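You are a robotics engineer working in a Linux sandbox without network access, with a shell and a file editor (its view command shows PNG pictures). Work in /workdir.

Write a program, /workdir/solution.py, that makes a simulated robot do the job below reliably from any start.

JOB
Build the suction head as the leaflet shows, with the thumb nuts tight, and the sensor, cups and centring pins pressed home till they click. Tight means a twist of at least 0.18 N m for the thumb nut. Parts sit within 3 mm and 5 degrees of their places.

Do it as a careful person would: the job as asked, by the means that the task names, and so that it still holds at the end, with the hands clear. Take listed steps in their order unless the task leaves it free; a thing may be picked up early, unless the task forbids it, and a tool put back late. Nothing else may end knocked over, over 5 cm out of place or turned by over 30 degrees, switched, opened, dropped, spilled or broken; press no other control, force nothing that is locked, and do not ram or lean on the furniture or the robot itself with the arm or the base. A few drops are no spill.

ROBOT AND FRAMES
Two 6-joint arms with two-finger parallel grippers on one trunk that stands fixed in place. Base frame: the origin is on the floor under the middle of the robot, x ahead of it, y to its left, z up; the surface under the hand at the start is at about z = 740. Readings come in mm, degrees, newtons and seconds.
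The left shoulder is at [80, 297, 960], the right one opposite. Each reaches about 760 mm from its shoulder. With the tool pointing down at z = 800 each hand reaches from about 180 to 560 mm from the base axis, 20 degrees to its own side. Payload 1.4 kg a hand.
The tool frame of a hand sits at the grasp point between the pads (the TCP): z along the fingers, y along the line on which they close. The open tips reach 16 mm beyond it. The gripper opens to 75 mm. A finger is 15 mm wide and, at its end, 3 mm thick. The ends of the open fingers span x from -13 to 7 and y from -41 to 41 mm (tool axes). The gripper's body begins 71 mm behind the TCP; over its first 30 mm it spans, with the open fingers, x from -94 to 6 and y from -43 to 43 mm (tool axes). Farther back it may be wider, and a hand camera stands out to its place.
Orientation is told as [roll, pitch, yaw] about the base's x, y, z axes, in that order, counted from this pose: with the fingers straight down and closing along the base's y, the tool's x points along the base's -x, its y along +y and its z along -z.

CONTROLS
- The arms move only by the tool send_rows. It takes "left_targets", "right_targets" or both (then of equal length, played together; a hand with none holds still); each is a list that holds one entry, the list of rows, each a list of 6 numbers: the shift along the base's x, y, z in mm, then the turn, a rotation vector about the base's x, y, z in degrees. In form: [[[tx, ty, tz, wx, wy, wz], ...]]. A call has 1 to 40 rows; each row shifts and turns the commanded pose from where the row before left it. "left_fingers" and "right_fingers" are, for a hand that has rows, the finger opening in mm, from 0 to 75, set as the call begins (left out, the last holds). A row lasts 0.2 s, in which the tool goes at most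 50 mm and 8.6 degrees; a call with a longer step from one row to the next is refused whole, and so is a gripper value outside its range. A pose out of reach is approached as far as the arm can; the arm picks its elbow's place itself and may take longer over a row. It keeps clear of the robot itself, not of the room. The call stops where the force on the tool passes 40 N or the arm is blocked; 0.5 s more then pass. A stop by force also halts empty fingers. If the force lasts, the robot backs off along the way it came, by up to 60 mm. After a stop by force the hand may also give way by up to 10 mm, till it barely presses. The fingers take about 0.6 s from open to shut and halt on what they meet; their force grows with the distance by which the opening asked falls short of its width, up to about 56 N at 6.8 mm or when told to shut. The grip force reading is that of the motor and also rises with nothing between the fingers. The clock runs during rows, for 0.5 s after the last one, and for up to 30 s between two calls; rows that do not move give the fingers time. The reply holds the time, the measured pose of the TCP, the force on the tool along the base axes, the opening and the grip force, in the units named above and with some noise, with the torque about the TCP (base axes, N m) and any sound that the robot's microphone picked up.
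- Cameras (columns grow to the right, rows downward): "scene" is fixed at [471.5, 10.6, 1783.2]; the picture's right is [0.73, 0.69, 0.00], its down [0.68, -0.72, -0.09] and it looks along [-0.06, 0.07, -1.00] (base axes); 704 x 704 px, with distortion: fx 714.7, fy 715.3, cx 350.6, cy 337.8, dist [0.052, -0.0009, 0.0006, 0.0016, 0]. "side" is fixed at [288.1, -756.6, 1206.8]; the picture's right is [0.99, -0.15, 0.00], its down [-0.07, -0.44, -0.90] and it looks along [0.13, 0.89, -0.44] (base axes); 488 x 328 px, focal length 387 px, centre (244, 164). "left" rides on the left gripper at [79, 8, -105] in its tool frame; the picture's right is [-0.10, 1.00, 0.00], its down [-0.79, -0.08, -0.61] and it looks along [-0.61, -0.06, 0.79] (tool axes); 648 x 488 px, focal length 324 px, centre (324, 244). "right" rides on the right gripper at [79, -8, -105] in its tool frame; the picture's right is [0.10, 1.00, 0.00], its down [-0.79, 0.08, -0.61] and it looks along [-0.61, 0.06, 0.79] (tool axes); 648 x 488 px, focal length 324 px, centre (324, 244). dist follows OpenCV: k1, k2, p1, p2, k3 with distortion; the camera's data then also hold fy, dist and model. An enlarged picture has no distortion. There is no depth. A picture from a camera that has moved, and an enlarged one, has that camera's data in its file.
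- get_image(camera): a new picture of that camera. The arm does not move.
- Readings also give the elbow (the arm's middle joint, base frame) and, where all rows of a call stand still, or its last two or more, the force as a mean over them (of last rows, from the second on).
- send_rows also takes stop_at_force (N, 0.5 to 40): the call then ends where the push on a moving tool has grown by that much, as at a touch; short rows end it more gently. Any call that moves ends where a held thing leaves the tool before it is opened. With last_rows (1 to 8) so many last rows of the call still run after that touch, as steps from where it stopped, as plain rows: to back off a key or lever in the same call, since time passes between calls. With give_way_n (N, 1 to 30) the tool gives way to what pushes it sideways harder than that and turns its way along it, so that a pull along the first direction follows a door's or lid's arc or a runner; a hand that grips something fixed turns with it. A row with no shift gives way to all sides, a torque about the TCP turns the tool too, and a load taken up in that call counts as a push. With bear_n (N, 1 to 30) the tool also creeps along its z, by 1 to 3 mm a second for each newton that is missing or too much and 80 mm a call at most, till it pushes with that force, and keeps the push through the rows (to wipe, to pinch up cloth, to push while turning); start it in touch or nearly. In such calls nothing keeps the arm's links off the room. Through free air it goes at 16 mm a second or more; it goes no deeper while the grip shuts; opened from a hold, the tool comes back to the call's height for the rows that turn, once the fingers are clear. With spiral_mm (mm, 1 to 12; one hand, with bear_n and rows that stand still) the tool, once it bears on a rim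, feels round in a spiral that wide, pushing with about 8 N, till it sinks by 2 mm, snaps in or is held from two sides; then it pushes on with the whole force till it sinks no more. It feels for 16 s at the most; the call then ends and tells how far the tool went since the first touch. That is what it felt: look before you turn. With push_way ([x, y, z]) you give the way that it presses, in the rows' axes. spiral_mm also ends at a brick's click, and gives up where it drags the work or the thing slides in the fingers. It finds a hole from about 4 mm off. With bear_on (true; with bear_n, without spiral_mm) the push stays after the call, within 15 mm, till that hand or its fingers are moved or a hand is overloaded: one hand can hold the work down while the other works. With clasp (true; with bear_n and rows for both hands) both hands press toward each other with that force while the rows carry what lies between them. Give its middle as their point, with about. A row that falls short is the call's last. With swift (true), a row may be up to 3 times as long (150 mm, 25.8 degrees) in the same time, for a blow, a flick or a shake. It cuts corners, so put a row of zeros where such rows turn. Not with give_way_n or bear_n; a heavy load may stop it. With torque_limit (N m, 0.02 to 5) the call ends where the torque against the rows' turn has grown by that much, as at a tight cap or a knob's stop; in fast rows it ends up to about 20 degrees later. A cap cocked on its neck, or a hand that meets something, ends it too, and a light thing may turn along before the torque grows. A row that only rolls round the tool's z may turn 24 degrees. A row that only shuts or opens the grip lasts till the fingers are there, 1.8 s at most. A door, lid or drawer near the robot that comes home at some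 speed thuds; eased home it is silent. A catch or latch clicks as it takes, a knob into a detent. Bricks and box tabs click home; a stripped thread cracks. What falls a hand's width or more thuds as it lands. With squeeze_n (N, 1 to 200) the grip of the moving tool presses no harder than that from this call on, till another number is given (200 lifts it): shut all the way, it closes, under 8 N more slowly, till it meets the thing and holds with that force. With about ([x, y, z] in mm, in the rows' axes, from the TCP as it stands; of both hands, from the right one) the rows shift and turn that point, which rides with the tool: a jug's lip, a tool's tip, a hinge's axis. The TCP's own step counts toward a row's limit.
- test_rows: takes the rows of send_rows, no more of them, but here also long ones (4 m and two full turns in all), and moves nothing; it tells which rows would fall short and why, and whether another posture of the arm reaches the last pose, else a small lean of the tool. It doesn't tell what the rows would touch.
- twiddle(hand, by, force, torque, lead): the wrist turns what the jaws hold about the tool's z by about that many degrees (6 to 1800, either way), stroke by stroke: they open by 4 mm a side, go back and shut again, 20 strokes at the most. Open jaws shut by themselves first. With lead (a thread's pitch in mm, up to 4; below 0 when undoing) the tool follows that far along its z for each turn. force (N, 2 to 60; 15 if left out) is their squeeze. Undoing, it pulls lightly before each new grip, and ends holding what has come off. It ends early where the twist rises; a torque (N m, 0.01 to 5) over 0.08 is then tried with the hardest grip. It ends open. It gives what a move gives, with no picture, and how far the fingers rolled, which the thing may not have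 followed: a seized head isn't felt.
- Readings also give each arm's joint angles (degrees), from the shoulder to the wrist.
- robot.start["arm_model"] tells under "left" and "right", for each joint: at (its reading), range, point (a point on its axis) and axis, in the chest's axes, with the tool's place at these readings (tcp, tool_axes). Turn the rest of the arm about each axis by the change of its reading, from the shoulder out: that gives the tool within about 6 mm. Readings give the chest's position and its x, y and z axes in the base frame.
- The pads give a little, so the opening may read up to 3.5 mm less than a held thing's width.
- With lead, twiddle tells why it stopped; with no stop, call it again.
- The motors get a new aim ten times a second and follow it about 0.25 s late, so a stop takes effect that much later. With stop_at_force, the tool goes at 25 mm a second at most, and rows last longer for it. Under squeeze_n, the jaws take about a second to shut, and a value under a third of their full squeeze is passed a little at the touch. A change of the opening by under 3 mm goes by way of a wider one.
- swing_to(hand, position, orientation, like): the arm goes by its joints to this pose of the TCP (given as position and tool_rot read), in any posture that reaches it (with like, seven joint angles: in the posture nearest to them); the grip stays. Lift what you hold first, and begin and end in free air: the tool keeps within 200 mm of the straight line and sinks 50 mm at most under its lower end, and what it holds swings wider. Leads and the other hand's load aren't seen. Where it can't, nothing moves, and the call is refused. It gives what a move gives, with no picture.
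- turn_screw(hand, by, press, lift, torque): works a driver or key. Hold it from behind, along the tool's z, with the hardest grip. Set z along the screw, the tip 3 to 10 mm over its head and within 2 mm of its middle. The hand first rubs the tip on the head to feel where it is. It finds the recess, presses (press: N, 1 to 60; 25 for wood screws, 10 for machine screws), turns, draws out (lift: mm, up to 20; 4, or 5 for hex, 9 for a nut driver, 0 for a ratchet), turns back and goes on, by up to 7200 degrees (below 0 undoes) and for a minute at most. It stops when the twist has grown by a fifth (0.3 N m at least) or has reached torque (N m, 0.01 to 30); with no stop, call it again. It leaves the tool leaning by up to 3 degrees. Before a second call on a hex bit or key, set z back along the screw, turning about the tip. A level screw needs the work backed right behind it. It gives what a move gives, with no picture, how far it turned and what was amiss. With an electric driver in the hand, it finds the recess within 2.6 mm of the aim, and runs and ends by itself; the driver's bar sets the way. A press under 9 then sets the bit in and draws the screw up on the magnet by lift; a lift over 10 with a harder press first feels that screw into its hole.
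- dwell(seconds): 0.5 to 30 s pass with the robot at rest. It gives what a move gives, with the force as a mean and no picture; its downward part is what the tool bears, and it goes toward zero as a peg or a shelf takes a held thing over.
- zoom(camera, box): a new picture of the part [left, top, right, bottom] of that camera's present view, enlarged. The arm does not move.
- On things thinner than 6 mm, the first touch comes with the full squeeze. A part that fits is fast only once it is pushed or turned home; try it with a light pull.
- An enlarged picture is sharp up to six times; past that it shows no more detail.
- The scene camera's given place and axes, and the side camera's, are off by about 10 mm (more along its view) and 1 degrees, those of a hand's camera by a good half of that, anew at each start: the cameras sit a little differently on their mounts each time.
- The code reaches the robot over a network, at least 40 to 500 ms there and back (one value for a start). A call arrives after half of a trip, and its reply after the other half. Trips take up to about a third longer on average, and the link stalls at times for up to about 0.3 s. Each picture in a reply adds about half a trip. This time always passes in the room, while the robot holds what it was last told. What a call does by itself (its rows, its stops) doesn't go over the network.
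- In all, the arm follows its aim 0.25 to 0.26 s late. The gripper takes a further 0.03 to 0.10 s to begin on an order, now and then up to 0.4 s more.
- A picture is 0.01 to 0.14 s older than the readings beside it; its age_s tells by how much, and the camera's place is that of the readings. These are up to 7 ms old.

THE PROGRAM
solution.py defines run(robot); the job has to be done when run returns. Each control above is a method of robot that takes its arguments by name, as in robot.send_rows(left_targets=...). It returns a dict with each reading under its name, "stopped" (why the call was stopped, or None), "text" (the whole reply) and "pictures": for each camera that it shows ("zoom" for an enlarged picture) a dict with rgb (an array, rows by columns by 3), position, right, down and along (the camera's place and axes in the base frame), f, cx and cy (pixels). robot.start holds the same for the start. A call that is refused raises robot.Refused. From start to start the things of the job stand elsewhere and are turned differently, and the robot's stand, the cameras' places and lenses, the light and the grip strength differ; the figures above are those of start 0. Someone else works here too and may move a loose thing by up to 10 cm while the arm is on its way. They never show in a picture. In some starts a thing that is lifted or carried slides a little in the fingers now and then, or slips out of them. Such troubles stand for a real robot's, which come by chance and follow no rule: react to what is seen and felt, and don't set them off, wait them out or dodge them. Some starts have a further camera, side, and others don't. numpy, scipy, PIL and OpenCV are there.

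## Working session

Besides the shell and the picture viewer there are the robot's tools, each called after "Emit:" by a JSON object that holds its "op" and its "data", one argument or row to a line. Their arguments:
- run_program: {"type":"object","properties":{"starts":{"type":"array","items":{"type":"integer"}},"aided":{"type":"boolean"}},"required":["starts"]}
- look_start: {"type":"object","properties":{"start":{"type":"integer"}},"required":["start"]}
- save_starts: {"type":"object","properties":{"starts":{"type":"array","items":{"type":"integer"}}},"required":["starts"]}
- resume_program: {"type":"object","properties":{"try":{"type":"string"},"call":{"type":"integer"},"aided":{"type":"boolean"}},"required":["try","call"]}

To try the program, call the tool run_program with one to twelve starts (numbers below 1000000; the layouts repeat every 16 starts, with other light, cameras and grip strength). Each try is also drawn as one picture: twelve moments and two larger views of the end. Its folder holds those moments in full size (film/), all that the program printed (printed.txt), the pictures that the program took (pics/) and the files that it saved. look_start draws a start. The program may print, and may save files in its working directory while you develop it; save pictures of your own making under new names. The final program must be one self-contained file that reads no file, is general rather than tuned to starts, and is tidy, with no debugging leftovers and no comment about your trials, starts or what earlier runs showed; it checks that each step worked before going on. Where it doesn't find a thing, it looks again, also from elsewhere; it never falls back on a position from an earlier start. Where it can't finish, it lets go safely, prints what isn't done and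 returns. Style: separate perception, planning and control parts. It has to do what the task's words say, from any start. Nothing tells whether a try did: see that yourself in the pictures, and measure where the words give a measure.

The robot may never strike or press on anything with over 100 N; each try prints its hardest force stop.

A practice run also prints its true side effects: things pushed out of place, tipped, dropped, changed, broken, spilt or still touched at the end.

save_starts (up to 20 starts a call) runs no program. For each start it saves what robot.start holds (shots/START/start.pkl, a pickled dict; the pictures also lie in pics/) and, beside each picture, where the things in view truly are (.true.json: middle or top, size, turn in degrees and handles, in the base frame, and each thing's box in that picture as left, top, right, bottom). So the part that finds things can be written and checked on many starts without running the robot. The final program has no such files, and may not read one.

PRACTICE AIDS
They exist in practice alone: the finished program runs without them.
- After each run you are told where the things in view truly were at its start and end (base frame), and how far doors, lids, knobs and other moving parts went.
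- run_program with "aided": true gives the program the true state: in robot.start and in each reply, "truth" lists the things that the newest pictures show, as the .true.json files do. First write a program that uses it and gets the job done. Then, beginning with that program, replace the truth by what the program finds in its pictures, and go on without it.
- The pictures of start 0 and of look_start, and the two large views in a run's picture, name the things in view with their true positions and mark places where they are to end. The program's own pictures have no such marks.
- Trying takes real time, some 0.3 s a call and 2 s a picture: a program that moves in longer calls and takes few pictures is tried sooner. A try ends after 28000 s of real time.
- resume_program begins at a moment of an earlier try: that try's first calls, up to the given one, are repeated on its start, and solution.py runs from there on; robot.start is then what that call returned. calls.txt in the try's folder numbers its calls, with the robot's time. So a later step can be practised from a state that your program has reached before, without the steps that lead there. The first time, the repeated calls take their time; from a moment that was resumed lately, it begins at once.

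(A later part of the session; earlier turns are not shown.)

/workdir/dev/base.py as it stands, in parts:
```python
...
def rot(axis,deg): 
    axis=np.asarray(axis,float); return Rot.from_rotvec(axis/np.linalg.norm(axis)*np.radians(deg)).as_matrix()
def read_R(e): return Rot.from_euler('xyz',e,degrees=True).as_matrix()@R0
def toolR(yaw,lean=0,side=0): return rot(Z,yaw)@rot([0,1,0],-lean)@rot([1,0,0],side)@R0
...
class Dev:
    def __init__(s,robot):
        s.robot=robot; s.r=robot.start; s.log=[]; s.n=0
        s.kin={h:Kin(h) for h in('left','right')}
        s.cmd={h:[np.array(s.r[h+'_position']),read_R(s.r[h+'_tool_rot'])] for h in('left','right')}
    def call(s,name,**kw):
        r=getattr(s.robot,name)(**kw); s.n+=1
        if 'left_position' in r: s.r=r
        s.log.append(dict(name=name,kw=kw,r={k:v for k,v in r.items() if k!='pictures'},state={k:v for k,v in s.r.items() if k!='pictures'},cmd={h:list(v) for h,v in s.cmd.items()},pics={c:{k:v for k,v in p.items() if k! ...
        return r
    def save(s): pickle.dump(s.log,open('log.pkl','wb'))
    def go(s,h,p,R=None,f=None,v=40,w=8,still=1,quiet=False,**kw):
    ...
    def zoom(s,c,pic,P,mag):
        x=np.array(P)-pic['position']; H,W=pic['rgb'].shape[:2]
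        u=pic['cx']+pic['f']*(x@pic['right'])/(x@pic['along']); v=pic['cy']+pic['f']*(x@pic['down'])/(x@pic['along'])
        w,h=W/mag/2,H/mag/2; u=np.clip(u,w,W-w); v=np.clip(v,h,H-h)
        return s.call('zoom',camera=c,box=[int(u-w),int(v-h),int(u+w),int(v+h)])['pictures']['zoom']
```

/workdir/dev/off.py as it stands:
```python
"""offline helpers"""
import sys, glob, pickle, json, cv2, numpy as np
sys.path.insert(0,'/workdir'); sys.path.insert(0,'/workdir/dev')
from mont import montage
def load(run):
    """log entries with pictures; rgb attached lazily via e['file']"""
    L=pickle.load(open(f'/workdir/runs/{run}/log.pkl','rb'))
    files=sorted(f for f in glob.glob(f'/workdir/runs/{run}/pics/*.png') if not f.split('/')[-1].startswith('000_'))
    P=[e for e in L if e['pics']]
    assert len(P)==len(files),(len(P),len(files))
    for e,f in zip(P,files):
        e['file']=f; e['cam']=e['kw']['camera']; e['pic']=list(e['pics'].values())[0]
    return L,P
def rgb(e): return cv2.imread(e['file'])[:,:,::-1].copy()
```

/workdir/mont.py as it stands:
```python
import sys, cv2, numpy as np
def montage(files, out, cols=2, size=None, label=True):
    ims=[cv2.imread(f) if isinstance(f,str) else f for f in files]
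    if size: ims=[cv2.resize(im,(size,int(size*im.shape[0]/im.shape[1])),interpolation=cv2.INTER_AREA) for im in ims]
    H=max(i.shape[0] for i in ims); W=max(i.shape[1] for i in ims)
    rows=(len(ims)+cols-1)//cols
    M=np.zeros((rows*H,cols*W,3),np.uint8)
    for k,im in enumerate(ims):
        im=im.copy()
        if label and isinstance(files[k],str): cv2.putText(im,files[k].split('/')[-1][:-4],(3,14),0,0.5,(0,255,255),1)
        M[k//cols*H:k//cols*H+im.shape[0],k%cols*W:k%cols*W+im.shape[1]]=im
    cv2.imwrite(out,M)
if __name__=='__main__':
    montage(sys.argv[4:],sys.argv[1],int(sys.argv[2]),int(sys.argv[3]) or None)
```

View /workdir/v/a.png

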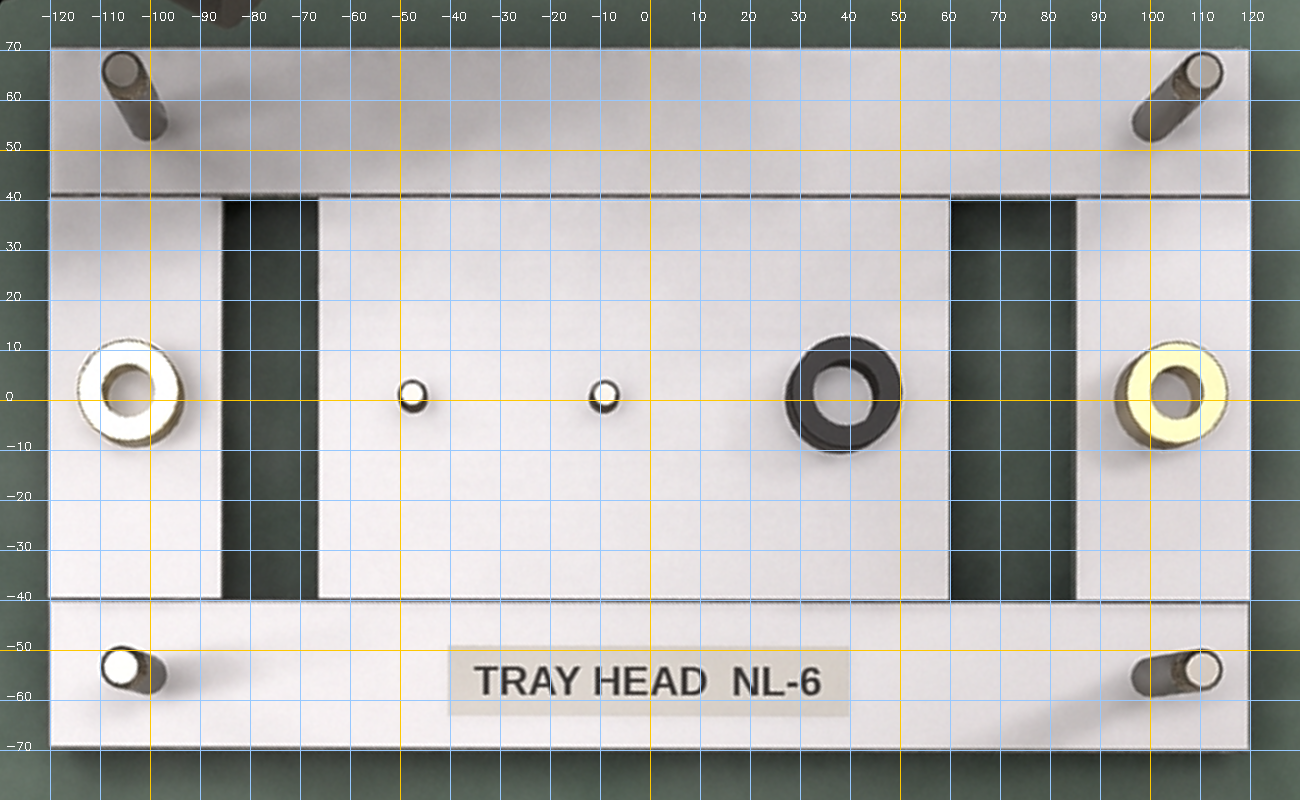

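View /workdir/v/b.png

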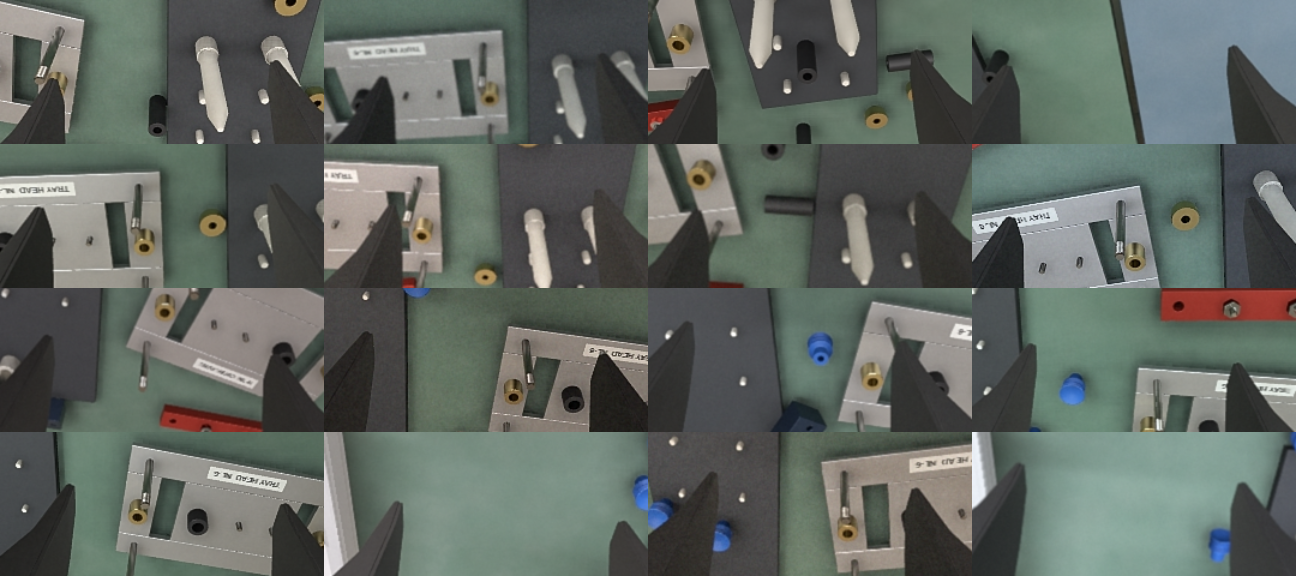

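```bash
mkdir -p /workdir/src && cd /workdir && cat > src/a_head.py <<'EOF'
"""Builds the suction head of the leaflet with two arms.

The parts of this file, in order: geometry, the shapes of the things, perception, the model of
the arms, planning, control, and the job itself. Lengths are in mm and angles in degrees.
Poses are 4 x 4 matrices.
"""
import itertools
import math

import cv2
import numpy as np
from scipy.spatial import ConvexHull
from scipy.spatial.transform import Rotation

EOF
cat > src/b_geom.py <<'EOF'
# ======================================================================================
# Geometry
# ======================================================================================

X, Y, Z = np.eye(3)


def unit(v):
    v = np.asarray(v, float)
    return v / max(np.linalg.norm(v), 1e-12)


def turn(vector):
    """Rotation matrix of a rotation vector in degrees."""
    return cv2.Rodrigues(np.radians(np.asarray(vector, float)))[0]


def turn_vector(R):
    return Rotation.from_matrix(R[:3, :3]).as_rotvec(degrees=True)


def turn_between(a, b):
    """The least rotation that takes direction a to direction b."""
    axis = np.cross(a, b)
    if np.linalg.norm(axis) < 1e-9:
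        axis = np.cross(a, X if abs(unit(a)[0]) < 0.9 else Y)
    return turn(unit(axis) * angle(a, b))


def angle(a, b):
    return math.degrees(math.acos(np.clip(unit(a) @ unit(b), -1, 1)))


def heading(v):
    return math.degrees(math.atan2(v[1], v[0]))


def wrap(degrees, period=360.0):
    return (degrees + period / 2) % period - period / 2


def pose(p=(0, 0, 0), R=None):
    T = np.eye(4)
    T[:3, 3] = p
    if R is not None:
        T[:3, :3] = R[:3, :3]
    return T


def inverse(T):
    return pose(-T[:3, :3].T @ T[:3, 3], T[:3, :3].T)


def apply(T, points):
    return np.asarray(points, float) @ T[:3, :3].T + T[:3, 3]


def shifted(T, by):
    return pose(T[:3, 3] + by, T)


def nudged(T, step, about=None):
    """T after a shift step[:3] and a turn step[3:] about a point (its own origin if none)."""
    about = T[:3, 3] if about is None else about
    R = turn(step[3:])
    return pose(R @ (T[:3, 3] - about) + about + step[:3], R @ T[:3, :3])


def step_between(A, B, about=None):
    """The step for which nudged(A, step, about) is B."""
    about = A[:3, 3] if about is None else about
    D = B @ inverse(A)
    return np.r_[apply(D, about) - about, turn_vector(D)]


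def cross_matrix(v):
    return np.array([[0, -v[2], v[1]], [v[2], 0, -v[0]], [-v[1], v[0], 0]])


def lever(offset):
    """Maps a step about one point to the same step about a point that much farther on."""
    J = np.eye(6)
    J[:3, 3:] = -cross_matrix(offset) * math.pi / 180
    return J


class Lathe:
    """A body of revolution about z; the profile is a list of (radius, z) from the bottom up."""

    def __init__(self, profile, at=(0, 0, 0), rings=(), smooth=(), drawn=True):
        self.profile = np.array(profile, float)
        self.at = np.array(at, float)
        self.drawn = drawn
        self.rings = [p for k, p in enumerate(profile) if k not in smooth] + list(rings)
        low, high = self.profile[:-1], self.profile[1:]
        walls = high[:, 1] > low[:, 1]
        self.r0, self.z0, self.z1 = low[walls, 0], low[walls, 1], high[walls, 1]
        self.slope = (high[walls, 0] - self.r0) / (self.z1 - self.z0)
        ring = np.array([[math.cos(a), math.sin(a), 0] for a in np.arange(12) * math.pi / 6])
        self.corners = np.vstack([ring * r + z * Z for r, z in self.profile]) + self.at

    def edges(self, eye, spacing):
        """Points on the rims and on the outline as seen from eye, with their tangents."""
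        points, tangents = [], []
        for r, z in self.rings:
            a = np.linspace(0, 2 * math.pi, max(10, int(2 * math.pi * r / spacing)), endpoint=False)
            points.append(np.c_[r * np.cos(a), r * np.sin(a), np.full(len(a), z)])
            tangents.append(np.c_[-np.sin(a), np.cos(a), 0 * a])
        e = eye - self.at
        for r, z0, z1, slope in zip(self.r0, self.z0, self.z1, self.slope):
            cosine = (r + slope * (e[2] - z0)) / max(math.hypot(e[0], e[1]), 1e-6)
            count = int((z1 - z0) / spacing + 0.5)
            if abs(cosine) > 0.97 or not count:
                continue
            rise = (np.arange(count) + 0.5) / count * (z1 - z0)
            for side in (-1, 1):
                a = math.atan2(e[1], e[0]) + side * math.acos(cosine)
                out = np.array([math.cos(a), math.sin(a), 0])
                points.append(np.outer(r + slope * rise, out) + np.outer(z0 + rise, Z))
                tangents.append(np.tile(unit(slope * out + Z), (count, 1)))
        return np.vstack(points) + self.at, np.vstack(tangents)

    def hides(self, eye, points, grow):
        """Which sight lines from eye to the points pass through the body, grown by so much."""
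        e = eye - self.at
        d = points - eye
        dz = np.where(np.abs(d[:, 2]) < 1e-6, 1e-6, d[:, 2])[:, None]
        ta, tb = (self.z0 - grow - e[2]) / dz, (self.z1 + grow - e[2]) / dz
        t0, t1 = np.maximum(np.minimum(ta, tb), 0), np.minimum(np.maximum(ta, tb), 1)
        r, dr = self.r0 + grow + self.slope * (e[2] - self.z0), self.slope * dz
        a = (d[:, :2] ** 2).sum(1)[:, None] - dr ** 2
        b = (d[:, :2] @ e[:2])[:, None] - r * dr
        c = e[:2] @ e[:2] - r ** 2
        middle = np.clip(-b / np.where(a > 1e-9, a, 1e-9), t0, t1)
        least = np.minimum.reduce([(a * t + 2 * b) * t + c for t in (t0, t1, middle)])
        return ((t0 < t1) & (least < 0)).any(1)

    def distance(self, points):
        """Distance of points from the body, roughly; below zero inside it."""
        p = points - self.at
        z = np.clip(p[:, 2:], self.z0, self.z1)
        out = np.hypot(p[:, :1], p[:, 1:2]) - self.r0 - self.slope * (z - self.z0)
        return np.where(out > 0, np.hypot(out, p[:, 2:] - z),
                        np.where(z == p[:, 2:], out, np.abs(p[:, 2:] - z))).min(1)


class Solid:
    """The convex hull of some corners."""

    def __init__(self, corners, lines=None, drawn=True):
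        hull = ConvexHull(corners)
        self.corners = hull.points[hull.vertices]
        self.planes = np.unique(hull.equations.round(5), axis=0)
        self.drawn = drawn
        if lines is None:
            lines = [hull.points[np.delete(face, k)]
                     for i, face in enumerate(hull.simplices) for k, j in enumerate(hull.neighbors[i])
                     if i < j and hull.equations[i, :3] @ hull.equations[j, :3] < 0.9]
        self.lines = np.array(lines, float)

    def edges(self, eye, spacing):
        points, tangents = [], []
        for a, b in self.lines:
            count = max(1, int(np.linalg.norm(b - a) / spacing / 1.5))
            points.append(a + np.outer((np.arange(count) + 0.5) / count, b - a))
            tangents.append(np.tile(unit(b - a), (count, 1)))
        return np.vstack(points), np.vstack(tangents)

    def hides(self, eye, points, grow):
        height = self.planes[:, :3] @ eye + self.planes[:, 3] - grow
        rate = (points - eye) @ self.planes[:, :3].T
        t = -height / np.where(np.abs(rate) < 1e-9, 1e-9, rate)
        enter = np.where(rate < 0, t, 0).max(1)
        leave = np.where(rate >= 0, t, 1).min(1)
        return np.maximum(enter, 0) < np.minimum(leave, 1)

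    def distance(self, points):
        return (points @ self.planes[:, :3].T + self.planes[:, 3]).max(1)


def box(xs, ys, zs, **more):
    return Solid(list(itertools.product(xs, ys, zs)), **more)


class Shape:
    """A rigid body made of lathes and solids."""

    def __init__(self, *pieces):
        self.pieces = pieces
        self.corners = np.vstack([piece.corners for piece in pieces])
        self.middle = (self.corners.min(0) + self.corners.max(0)) / 2
        self.radius = np.linalg.norm(self.corners - self.middle, axis=1).max()

    def edges(self, eye, spacing):
        found = [piece.edges(eye, spacing) for piece in self.pieces if piece.drawn]
        return np.vstack([f[0] for f in found]), np.vstack([f[1] for f in found])

    def hides(self, eye, points, grow=-0.15):
        hidden = np.zeros(len(points), bool)
        d = points - eye
        t = np.clip(d @ (self.middle - eye) / (d * d).sum(1), 0, 1)
        near = np.linalg.norm(eye + d * t[:, None] - self.middle, axis=1) < self.radius + 3
        if near.any():
            hidden[near] = np.any([piece.hides(eye, points[near], grow) for piece in self.pieces], 0)
        return hidden

    def distance(self, points):
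        return np.min([piece.distance(points) for piece in self.pieces], 0)


EOF
cat > src/d_fit.py <<'EOF'
# ======================================================================================
# Perception: pictures, and fitting shapes to their edges
# ======================================================================================

class View:
    """One picture with its lens. Things in it are told in the camera's own frame."""

    def __init__(self, picture):
        self.rgb = np.ascontiguousarray(picture["rgb"])
        self.f = float(picture["f"])
        self.centre = np.array([picture["cx"], picture["cy"]], float) - 0.5
        self.size = np.array(self.rgb.shape[1::-1])
        axes = np.c_[picture["right"], picture["down"], picture["along"]]
        self.told = pose(picture["position"], Rotation.from_matrix(axes).as_matrix())
        self.tone = cv2.GaussianBlur(np.sqrt(self.rgb.astype(np.float32) + 6) * 16, (0, 0), 0.8)
        self._slopes = None

    def project(self, points):
        points = np.asarray(points, float)
        return self.f * points[..., :2] / np.maximum(points[..., 2:], 1e-3) + self.centre

    def ray(self, pixel):
        return np.r_[(np.asarray(pixel, float) - self.centre) / self.f, 1]

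    def holds(self, pixels, border=3):
        return ((pixels >= border) & (pixels <= self.size - 1 - border)).all(-1)

    def sample(self, image, pixels):
        pixels = np.asarray(pixels, np.float32)
        grid = pixels.reshape(len(pixels), -1, 2)
        values = cv2.remap(image, grid, None, cv2.INTER_LINEAR, borderMode=cv2.BORDER_REPLICATE)
        return values.reshape(pixels.shape[:-1] + image.shape[2:])

    def slopes(self):
        """How clear an edge each pixel lies on, for eight directions of the edge's normal."""
        if self._slopes is None:
            soft = cv2.GaussianBlur(self.tone, (0, 0), 0.8)
            gx, gy = (cv2.Sobel(soft, cv2.CV_32F, k, 1 - k, scale=1 / 8) for k in (1, 0))
            xx, xy, yy = (gx * gx).sum(2), (gx * gy).sum(2), (gy * gy).sum(2)
            power = xx + yy + 1e-6
            clear = power / (power + 16)
            self._slopes = np.empty((8,) + power.shape, np.uint8)
            for k in range(8):
                c, s = math.cos(k * math.pi / 8), math.sin(k * math.pi / 8)
                share = (c * c * xx + 2 * c * s * xy + s * s * yy) / power
                self._slopes[k] = 255 * clear * share ** 6
        return self._slopes


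def visible_edges(view, shape, T, screens=(), spacing=5.0):
    """Edge points of a shape at T that the camera sees: places, pixels and normals in the picture.

    screens are (shape, pose) of the things that may stand in front of it.
    """
    eye = inverse(T)[:3, 3]
    step = spacing * max(np.linalg.norm(eye - shape.middle), 60) / view.f
    local, tangents = shape.edges(eye, step)
    points = apply(T, local)
    keep = (points[:, 2] > 25) & view.holds(view.project(points))
    local, tangents, points = local[keep], tangents[keep], points[keep]
    keep = ~shape.hides(eye, local)
    for other, at in screens:
        if keep.any():
            back = inverse(at)
            keep[keep] = ~other.hides(back[:3, 3], apply(back, points[keep]), 0.8)
    points, tangents = points[keep], tangents[keep] @ T[:3, :3].T
    pixels = view.project(points)
    along = view.project(points + 0.01 * tangents) - pixels
    along /= np.linalg.norm(along, axis=1, keepdims=True) + 1e-12
    return points, pixels, np.c_[-along[:, 1], along[:, 0]]


def edge_candidates(view, pixels, normals, reach, count=4):
    """The clearest edges across each pixel: their offsets along the normal and their weights."""
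    offsets = np.arange(-reach - 2, reach + 3)
    line = pixels[:, None] + offsets[:, None] * normals[:, None]
    along = np.c_[normals[:, 1], -normals[:, 0]][:, None]
    tones = sum(view.sample(view.tone, line + k * along) for k in (-1.5, 0, 1.5)) / 3
    slope = np.linalg.norm(tones[:, 2:] - tones[:, :-2], axis=2) / 2
    left, mid, right = slope[:, :-2], slope[:, 1:-1], slope[:, 2:]
    peaks = np.where((mid >= left) & (mid > right), mid, 0)
    best = np.argsort(-peaks, axis=1)[:, :count]
    left, mid, right, peak = (np.take_along_axis(a, best, 1) for a in (left, mid, right, peaks))
    where = best - reach + np.clip((left - right) / (2 * (left - 2 * mid + right) - 1e-9), -0.5, 0.5)
    return where, peak ** 2 / (peak ** 2 + 3.5 ** 2) * (peak > 1.2)


class Sighting:
    """What a fit found: the pose, how well the edges bear it out and how much they tell.

    information is the inverse covariance of a step about the point `about`.
    """

    def __init__(self, T, about, information, support, count):
        self.T, self.about, self.information = T, about, information
        self.support, self.count = support, count


def fit(views, things, T, spread, screens=(), reach=8, about=None, rounds=3):
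    """Fits the pose T of a group of things, each (shape, pose in the group), to the views' edges.

    All views are from one camera at one place. spread is the covariance of the step from T, about
    the point `about`, that is thought likely; reach is how many pixels off the edges may be.
    """
    if about is None:
        about = apply(T @ things[0][1], things[0][0].middle)
    start, prior = T, np.linalg.inv(spread)
    anchor = apply(inverse(T), about)
    finest = max(view.f for view in views)
    found = Sighting(T, about, np.zeros((6, 6)), 0.0, 0)
    for stage in range(rounds):
        now = reach * (3.0 / reach) ** (stage / max(rounds - 1, 1)) if reach > 3 else 3
        rows = []
        for view in views:
            span = max(3, int(now * view.f / finest + 0.5))
            for k, (shape, at) in enumerate(things):
                others = [(s, T @ a) for j, (s, a) in enumerate(things) if j != k]
                points, pixels, normals = visible_edges(view, shape, T @ at, others + list(screens))
                if len(points):
                    where, weight = edge_candidates(view, pixels, normals, span)
                    where += ((pixels - view.centre) * normals).sum(1)[:, None]
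                    rows.append((apply(inverse(T), points), normals, where, weight,
                                 np.full(len(points), view.f), np.full(len(points), span)))
        if not rows:
            return found
        local, normals, where, weight, f, span = (np.concatenate(a) for a in zip(*rows))
        for width in (0.55, 0.45, 0.36, 0.3, 0.25):
            p, centre = apply(T, local), apply(T, anchor)
            flat = (p[:, :2] * normals).sum(1) / p[:, 2]
            miss = where - (f * flat)[:, None]
            sigma = np.maximum(span * width, 0.9)[:, None]
            likely = weight * np.exp(-0.5 * (miss / sigma) ** 2)
            total = likely.sum(1)
            trust = total / (total + 0.15)
            miss = (likely * miss).sum(1) / (total + 1e-9)
            slope = np.c_[normals, -flat] * (f / p[:, 2])[:, None]
            J = np.c_[slope, np.cross(p - centre, slope) * math.pi / 180]
            weighted = J * (trust / (2.0 * sigma[:, 0]) ** 2)[:, None]
            information = weighted.T @ J
            step = np.linalg.solve(information + prior,
                                   weighted.T @ miss - prior @ step_between(start, T, about))
            T = nudged(T, step, centre)
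        found = Sighting(T, apply(T, anchor), information, float(likely.max(1).mean()), len(local))
    return found


def search(view, things, T, screens=(), reach=30, rolls=(0,), keep=3):
    """Slides and rolls the picture of a group of things over a view; gives the best poses."""
    parts = [visible_edges(view, shape, T @ at, screens, 7.0) for shape, at in things]
    points, pixels, normals = (np.concatenate(a) for a in zip(*parts))
    if len(points) < 8:
        return [T]
    every = max(1, len(points) // 300)
    pixels, normals = pixels[::every], normals[::every]
    stride = max(1, int(reach / 14))
    kernel = np.ones((2 * (stride // 2) + 3,) * 2, np.uint8)
    maps = np.array([cv2.blur(cv2.dilate(s, kernel), (3, 3)) for s in view.slopes()])
    shifts = np.arange(-(reach // stride), reach // stride + 1, dtype=int) * stride
    middle, peaks = pixels.mean(0), []
    for roll in rolls:
        R = turn(roll * Z)[:2, :2]
        u, v = ((pixels - middle) @ R.T + middle).round().astype(int).T
        way = np.round(np.arctan2(*(normals @ R.T).T[::-1]) / (math.pi / 8)).astype(int) % 8
        rows = np.clip(v[:, None] + shifts, 0, view.size[1] - 1)[:, :, None]
        columns = np.clip(u[:, None] + shifts, 0, view.size[0] - 1)[:, None, :]
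        score = maps[way[:, None, None], rows, columns].mean(0, dtype=np.float32)
        for i, j in zip(*np.nonzero(score == cv2.dilate(score, np.ones((5, 5), np.uint8)))):
            peaks.append((-score[i, j], roll, shifts[j], shifts[i]))
    poses = []
    for _, roll, du, dv in sorted(peaks)[:keep]:
        ray = unit(view.ray(middle))
        R = turn_between(ray, view.ray(middle + (du, dv))) @ turn(ray * roll)
        poses.append(pose(R=R) @ T)
    return poses


def spread_of(shift, tilt, axes=np.eye(3)):
    """Covariance of a step whose parts along the given axes have these standard deviations."""
    S = np.zeros((6, 6))
    S[:3, :3] = axes[:3, :3] @ np.diag((np.ones(3) * shift) ** 2) @ axes[:3, :3].T
    S[3:, 3:] = axes[:3, :3] @ np.diag((np.ones(3) * tilt) ** 2) @ axes[:3, :3].T
    return S


EOF
cat >> dev/off.py <<'EOF'
def src(*names):
    ns={}
    for f in sorted(glob.glob('/workdir/src/*.py')):
        if not names or any(f.split('/')[-1].startswith(n) for n in names): exec(compile(open(f).read(),f,'exec'),ns)
    return ns
def draw(G,view,things,T,screens=(),img=None,col=(0,255,255),s=1):
    if img is None: img=cv2.resize(view.rgb[:,:,::-1],None,fx=s,fy=s,interpolation=cv2.INTER_CUBIC).copy()
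    for k,(shape,at) in enumerate(things):
        others=[(sh,T@a) for j,(sh,a) in enumerate(things) if j!=k]
        _,px,_=G['visible_edges'](view,shape,T@at,others+list(screens),4)
        for u,v in px: img[int(round((v+.5)*s-.5)),int(round((u+.5)*s-.5))]=col
    return img
EOF
cat > /tmp/a.py <<'EOF'
import sys; sys.path.insert(0,'/workdir/dev')
from off import *
G=src('a','b','d'); globals().update(G)
def frame(t=6,sh=90,bh=18,ch=18,dh=12):
    P=[box((-120,120),(40,70),(0,t)),box((-120,120),(-70,-40),(0,t)),box((-120,-86),(-40,40),(0,t)),box((-66,60),(-40,40),(0,t)),box((85,120),(-40,40),(0,t))]
    P+=[Lathe([(4,t),(4,sh)],(x,y,0)) for x in(-100,100) for y in(-55,55)]
    P+=[Lathe([(10,t),(10,t+bh)],(x,0,0),rings=[(5.3,t+bh)]) for x in(-103,103)]
    P+=[Lathe([(11,t),(11,t+ch)],(37.5,0,0),rings=[(6.3,t+ch)])]+[Lathe([(3,t),(3,t+dh)],(x,0,0)) for x in(-47,-9)]
    return Shape(*P)
F=frame()
L,P=load('004_start0')
W=pose([410,54,740],turn(75*Z))
out=[]
import time
for e in [e for e in P if e['cam']=='right'][:6]:
    v=View(dict(e['pic'],rgb=rgb(e)))
    T=inverse(v.told)@W; t0=time.time()
    c=search(v,[(F,np.eye(4))],T,reach=45,rolls=(-6,-3,0,3,6))
    t1=time.time()
    s=max((fit([v],[(F,np.eye(4))],t,spread_of(15,5),reach=12,rounds=4) for t in c),key=lambda s:s.support)
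    print(round(s.support,2),s.count,np.round(step_between(v.told,W@inverse(s.T)),1),round(t1-t0,2),round(time.time()-t1,2))
    out.append(draw(G,v,[(F,np.eye(4))],s.T))
montage(out[:4],'/workdir/v/a.png',2)
EOF
python3 /tmp/a.py
```

```text
0.6 685 [  2.8  11.2 -10.9  -1.7  -3.4   1.8] 0.21 0.14
0.5 687 [-6.2 14.7 -8.4 -1.  -4.5  2.7] 0.09 0.14
0.6 626 [-2.4 13.9 -2.3 -2.4 -4.   1.6] 0.08 0.19
0.56 665 [-1.1  9.4 -9.3 -1.7 -4.2  1.9] 0.11 0.14
0.6 605 [ 3.2  8.  -8.7 -2.8 -3.9  1.3] 0.08 0.13
0.62 503 [ 0.9 12.7 -6.1 -2.  -4.2  0.7] 0.07 0.12
```

View /workdir/v/a.png

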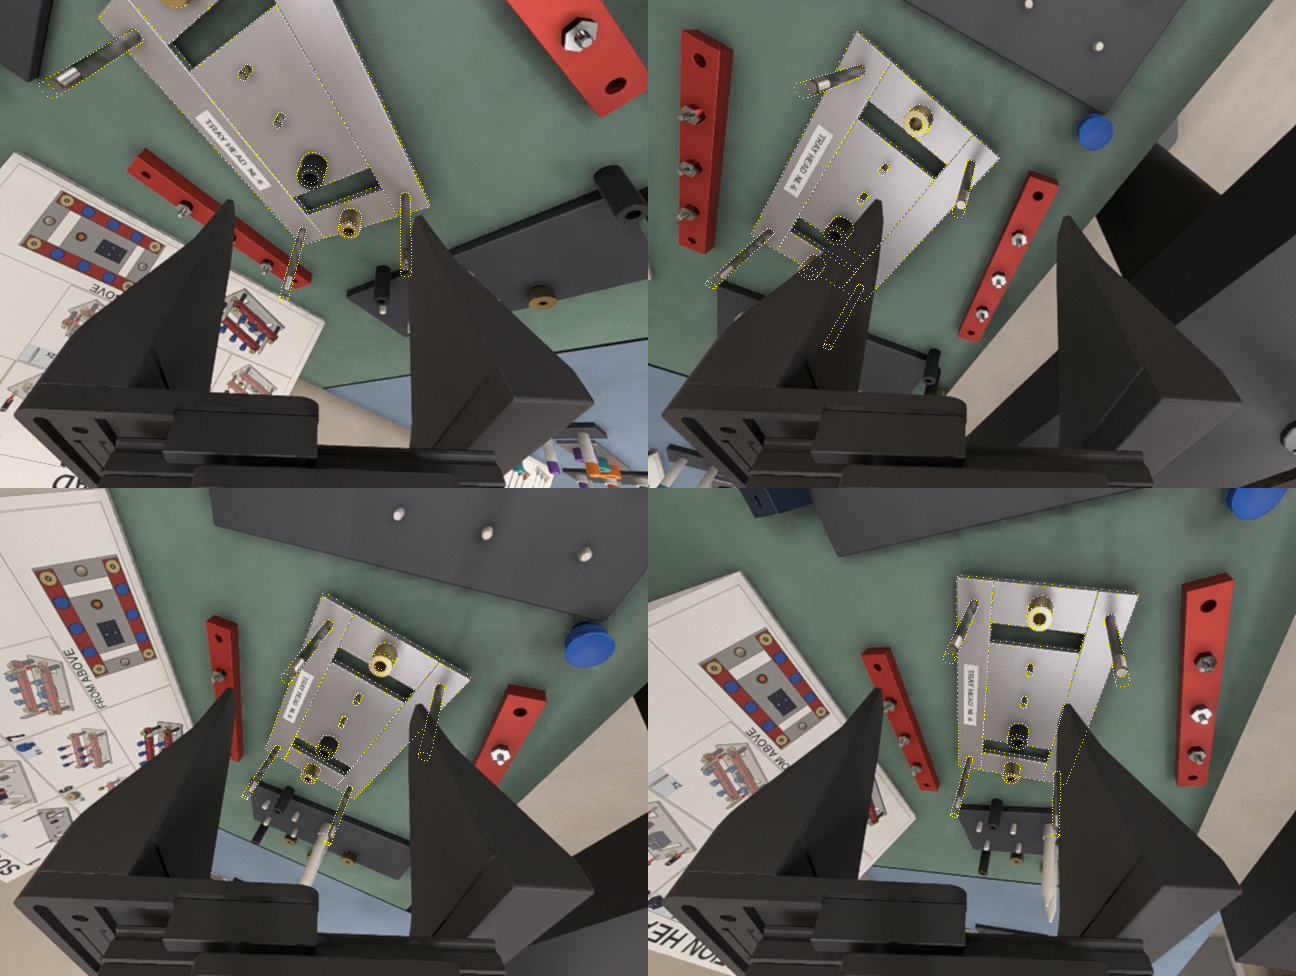

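```bash
cd /workdir && cat > dev/e2.py <<'EOF'
def run(robot):
    d=Dev(robot)
    d.go('left',[200,450,940],toolR(30),quiet=True)
    h='right'
    sc=robot.start['pictures']['scene']; sd=robot.start['pictures']['side']
    d.go(h,[380,-200,930],toolR(20),quiet=True)
    P=np.array([530,-60,1050.])
    for R,f in ((toolR(20,90),75),(toolR(20,90)@rot(Z,90),75),(toolR(20,90)@rot(Z,-90),20),(toolR(20,90),20)):
        d.go(h,P,R,f=f)
        d.zoom('scene',sc,P-50*R[:,2],2.6)
        d.zoom('side',sd,P-50*R[:,2],3)
    P=np.array([420,-250,900.])
    d.go(h,[450,-230,980],toolR(10,45))
    for yaw,f in ((0,75),(90,75),(90,20),(-90,20)):
        if yaw<0: d.go(h,P,toolR(0))
        d.go(h,P,toolR(yaw),f=f)
        d.zoom('side',sd,P+[0,0,50],2.2)
        d.zoom('side',sd,P+[0,0,5],6)
    d.go(h,[430,-400,860],toolR(-15))
    for f in (75,60,45,30,15,0):
        d.go(h,[430,-400,860],toolR(-15),f=f,still=4)
        pic=d.pic(h)
        d.call('zoom',camera=h,box=[200,140,450,328])
    d.save()
EOF
cat dev/base.py dev/e2.py > solution.py
```

```text
(no output)
```

Emit:
{"op": "run_program", "data": {
  "starts": [0]
}}

```text
start 0: the program ran to its end; ended at 59 s after 47 calls; force stops 0; side effects: none; picture: runs/005_start0/film.png
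truly, at the start (base frame, mm): suction head frame middle [410.0, 54.0, 785.0], turned 75.0 degrees; vacuum block middle [566.0, -177.0, 766.0], turned 88.0 degrees; spacer sleeve middle [525.0, 411.0, 762.0], turned -169.0 degrees; spacer sleeve middle [258.0, 249.0, 762.0], turned 111.0 degrees; spacer sleeve middle [475.0, 250.0, 762.0], turned 10.0 degrees; spacer sleeve middle [242.0, 287.0, 762.0], turned -161.0 degrees; cup rail middle [252.0, 70.0, 756.0], turned -82.0 degrees; cup rail middle [561.0, 93.0, 756.0], turned 86.0 degrees; tray sensor middle [495.0, -210.0, 793.0], turned 90.0 degrees; thumb nut middle [416.0, 445.0, 748.0], turned -91.0 degrees; thumb nut middle [350.0, 358.0, 760.0], turned 170.0 degrees; thumb nut middle [220.0, 336.0, 748.0], turned -50.0 degrees; thumb nut middle [466.0, 411.0, 748.0], turned -88.0 degrees; suction cup middle [421.0, -256.0, 754.0], turned -15.0 degrees; suction cup middle [315.0, -251.0, 754.0], turned 164.0 degrees; suction cup middle [259.0, -98.0, 754.0], turned 109.0 degrees
truly, at the end (base frame, mm): suction head frame middle [410.0, 54.0, 785.0], turned 75.0 degrees; vacuum block middle [566.0, -177.0, 766.0], turned 88.0 degrees; spacer sleeve middle [525.0, 411.0, 762.0], turned -169.0 degrees; spacer sleeve middle [258.0, 249.0, 762.0], turned 111.0 degrees; spacer sleeve middle [475.0, 250.0, 762.0], turned 10.0 degrees; spacer sleeve middle [242.0, 287.0, 762.0], turned -161.0 degrees; cup rail middle [252.0, 70.0, 756.0], turned -82.0 degrees; cup rail middle [561.0, 93.0, 756.0], turned 86.0 degrees; tray sensor middle [495.0, -210.0, 793.0], turned 90.0 degrees; thumb nut middle [416.0, 445.0, 748.0], turned -91.0 degrees; thumb nut middle [350.0, 358.0, 760.0], turned 170.0 degrees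; thumb nut middle [220.0, 336.0, 748.0], turned -50.0 degrees; thumb nut middle [466.0, 411.0, 748.0], turned -88.0 degrees; suction cup middle [421.0, -256.0, 754.0], turned -15.0 degrees; suction cup middle [315.0, -251.0, 754.0], turned 164.0 degrees; suction cup middle [259.0, -98.0, 754.0], turned 109.0 degrees
3 right [ 530.  -60. 1050.] -> [1.3 0.4 7.9] [118.5, -89.5, -98.2] [1.6, -0.4, 1.8] 74.9 None 7.4
6 right [ 530.  -60. 1050.] -> [0.  1.7 5.8] [90.5, -0.3, -70.2] [-0.3, -0.9, 2.1] 74.9 None 11.3
9 right [ 530.  -60. 1050.] -> [ 1.3 -0.4  5.8] [-90.6, -0.8, 110.2] [1.3, -0.4, 1.8] 20.5 None 17.5
12 right [ 530.  -60. 1050.] -> [ 1.2  1.6 -5.3] [-67.6, -89.5, 87.4] [1.5, 1.3, -1.0] 20.5 None 21.4
15 right [ 450. -230.  980.] -> [ 0.3  1.6 -4.1] [0.4, -45.1, 9.3] [1.5, 1.2, -0.5] 20.5 None 24.2
16 right [ 420. -250.  900.] -> [-1.2  0.9  2.2] [-0.4, -0.6, 0.3] [-5.3, 0.6, -1.9] 74.6 None 26.3
19 right [ 420. -250.  900.] -> [ 0.9 -1.2 -2.5] [0.8, 0.2, 88.8] [3.8, 1.4, 1.5] 74.6 None 30.2
22 right [ 420. -250.  900.] -> [-0.4 -0.8 -2.3] [0.6, 0.1, 89.3] [-0.1, -1.2, -0.5] 19.8 None 32.4
25 right [ 420. -250.  900.] -> [-1.   1.9  1.2] [0.1, -0.2, 0.6] [-2.3, -0.4, -0.9] 19.8 None 36.3
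26 right [ 420. -250.  900.] -> [-0.2  1.8 -2.4] [-0.4, 0.0, -89.7] [5.7, 0.1, 0.7] 19.8 None 39.7
29 right [ 430. -400.  860.] -> [-1.7  1.9  2.3] [-0.1, 0.0, -15.4] [-4.2, 1.4, 0.7] 19.8 None 43.2
30 right [ 430. -400.  860.] -> [-0.6  1.3  2.4] [-0.1, -0.2, -15.4] [-3.4, 0.3, -0.2] 74.9 None 45.3
33 right [ 430. -400.  860.] -> [-0.5  1.2  2.4] [-0.1, -0.2, -15.4] [-2.6, 1.3, 0.2] 60.2 None 47.9
36 right [ 430. -400.  860.] -> [-0.2  1.3  2.4] [-0.1, -0.3, -15.4] [0.0, -0.4, 0.6] 45.1 None 50.4
39 right [ 430. -400.  860.] -> [-0.2  1.3  2.4] [-0.1, -0.3, -15.4] [-0.2, -0.1, 0.3] 30.1 None 53.1
42 right [ 430. -400.  860.] -> [-0.2  1.3  2.4] [-0.1, -0.3, -15.4] [-0.6, -0.4, 0.8] 15.0 None 55.7
45 right [ 430. -400.  860.] -> [-0.2  1.3  2.3] [-0.1, -0.3, -15.4] [-1.5, 0.6, 0.1] 0.0 None 58.2
```

```bash
cd /workdir && P=runs/005_start0/pics; Z=($(ls $P/*zoom.png)); python3 mont.py v/a.png 2 0 ${Z[0]} ${Z[2]}; python3 mont.py v/b.png 3 0 ${Z[8]} ${Z[10]} ${Z[12]} ${Z[9]} ${Z[11]} ${Z[13]}
```

```text
(no output)
```

View /workdir/v/a.png

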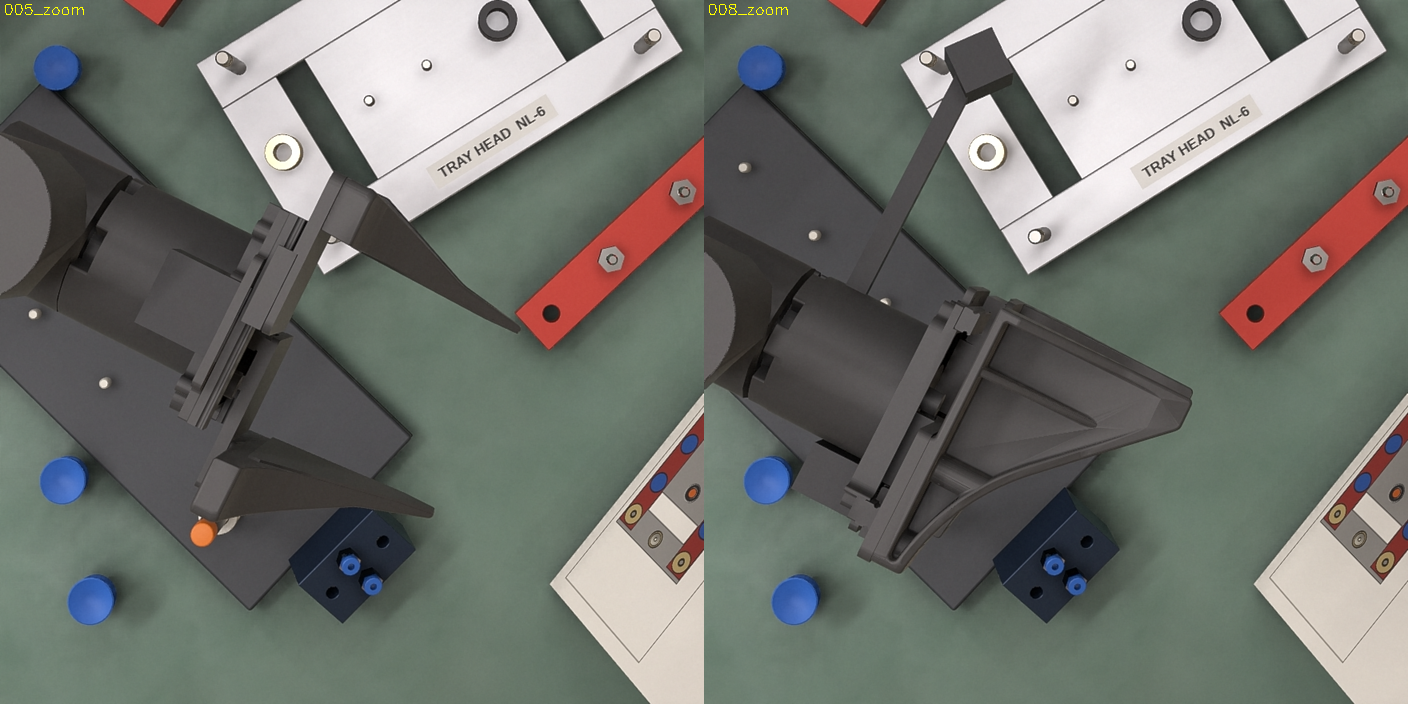

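View /workdir/v/b.png

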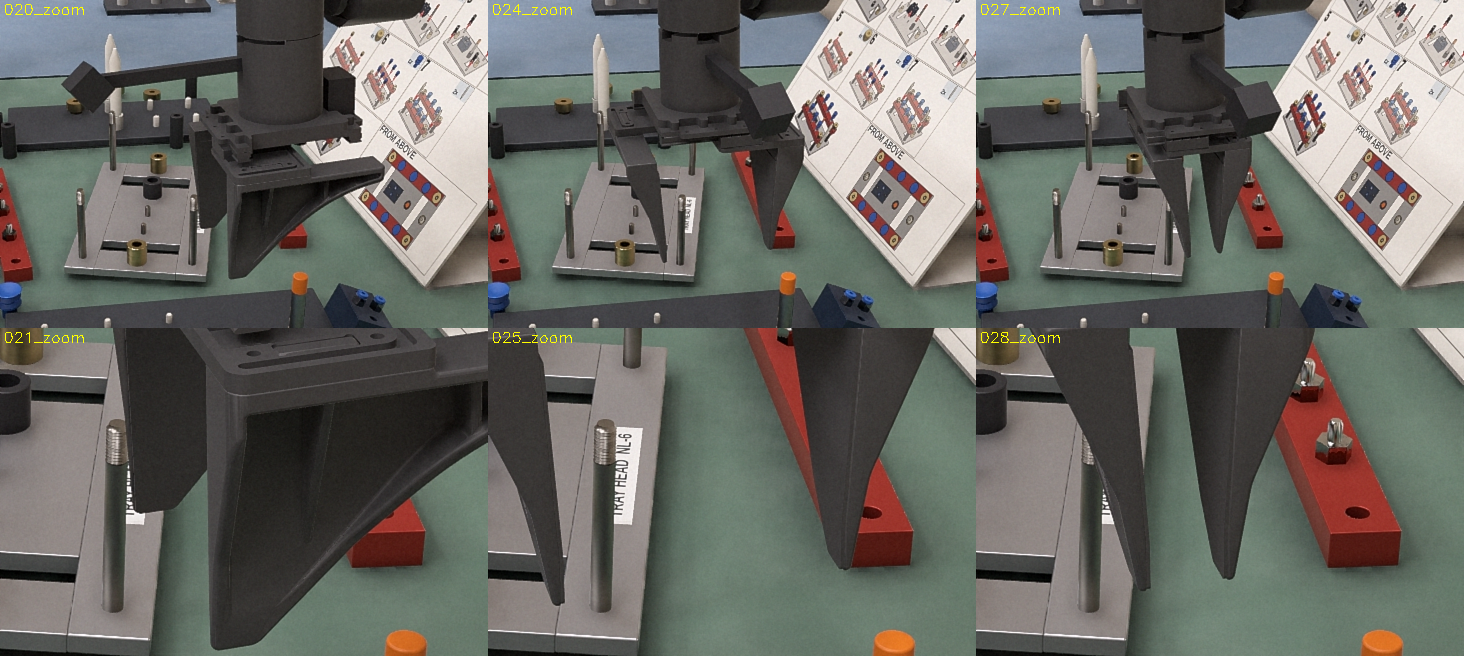

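```bash
cd /workdir && cat > /tmp/a.py <<'EOF'
import sys; sys.path.insert(0,'/workdir/dev')
from off import *
import base
G=src('a','b','d'); globals().update(G)
L,P=load('005_start0')
def rect(e,o,a,b,ra,rb,s=4,adj=(0,0,0)):
    v=View(dict(e['pic'],rgb=rgb(e))); st=e['state']
    T=inverse(v.told)@pose(st['right_position'],base.read_R(st['right_tool_rot']))
    A,B=np.meshgrid(np.arange(ra[0]*s,ra[1]*s)/s,np.arange(rb[0]*s,rb[1]*s)/s)
    c,sn=np.cos(np.radians(adj[2])),np.sin(np.radians(adj[2]))
    A2=c*A-sn*B+adj[0]; B2=sn*A+c*B+adj[1]
    px=v.project(apply(T,o+A2[...,None]*a+B2[...,None]*b))
    im=cv2.remap(v.rgb[:,:,::-1].copy(),px.astype(np.float32),None,cv2.INTER_CUBIC)
    im=np.clip(im*1.6,0,255).astype(np.uint8)
    for x in range(ra[0],ra[1],10):
        cv2.line(im,((x-ra[0])*s,0),((x-ra[0])*s,2000),(0,200,255) if x%50==0 else (200,150,100),1); 
        if x%20==0: cv2.putText(im,str(x),((x-ra[0])*s-10,10),0,0.4,(255,255,255))
    for y in range(rb[0],rb[1],10):
        cv2.line(im,(0,(y-rb[0])*s),(2000,(y-rb[0])*s),(0,200,255) if y%50==0 else (200,150,100),1); cv2.putText(im,str(y),(0,(y-rb[0])*s),0,0.4,(255,255,255))
    return im
a=rect(P[2],np.array([0,40.,0]),X,Z,(-120,110),(-160,30),adj=(0,0,0))
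b=rect(P[0],np.array([0,0.,0]),Y,Z,(-80,80),(-160,30))
cv2.imwrite('/workdir/v/a.png',np.hstack([a,b]))
print(base.read_R(P[2]['state']['right_tool_rot']).round(2))
ims=[cv2.imread(e['file']) for e in P[-12:]]
montage([np.clip(ims[k]*1.8,0,255).astype(np.uint8) for k in (0,1,7,9)],'/workdir/v/b.png',2)
EOF
python3 /tmp/a.py
```

```text
[[-0.34 -0.01  0.94]
 [ 0.94  0.    0.34]
 [-0.01  1.    0.01]]
```

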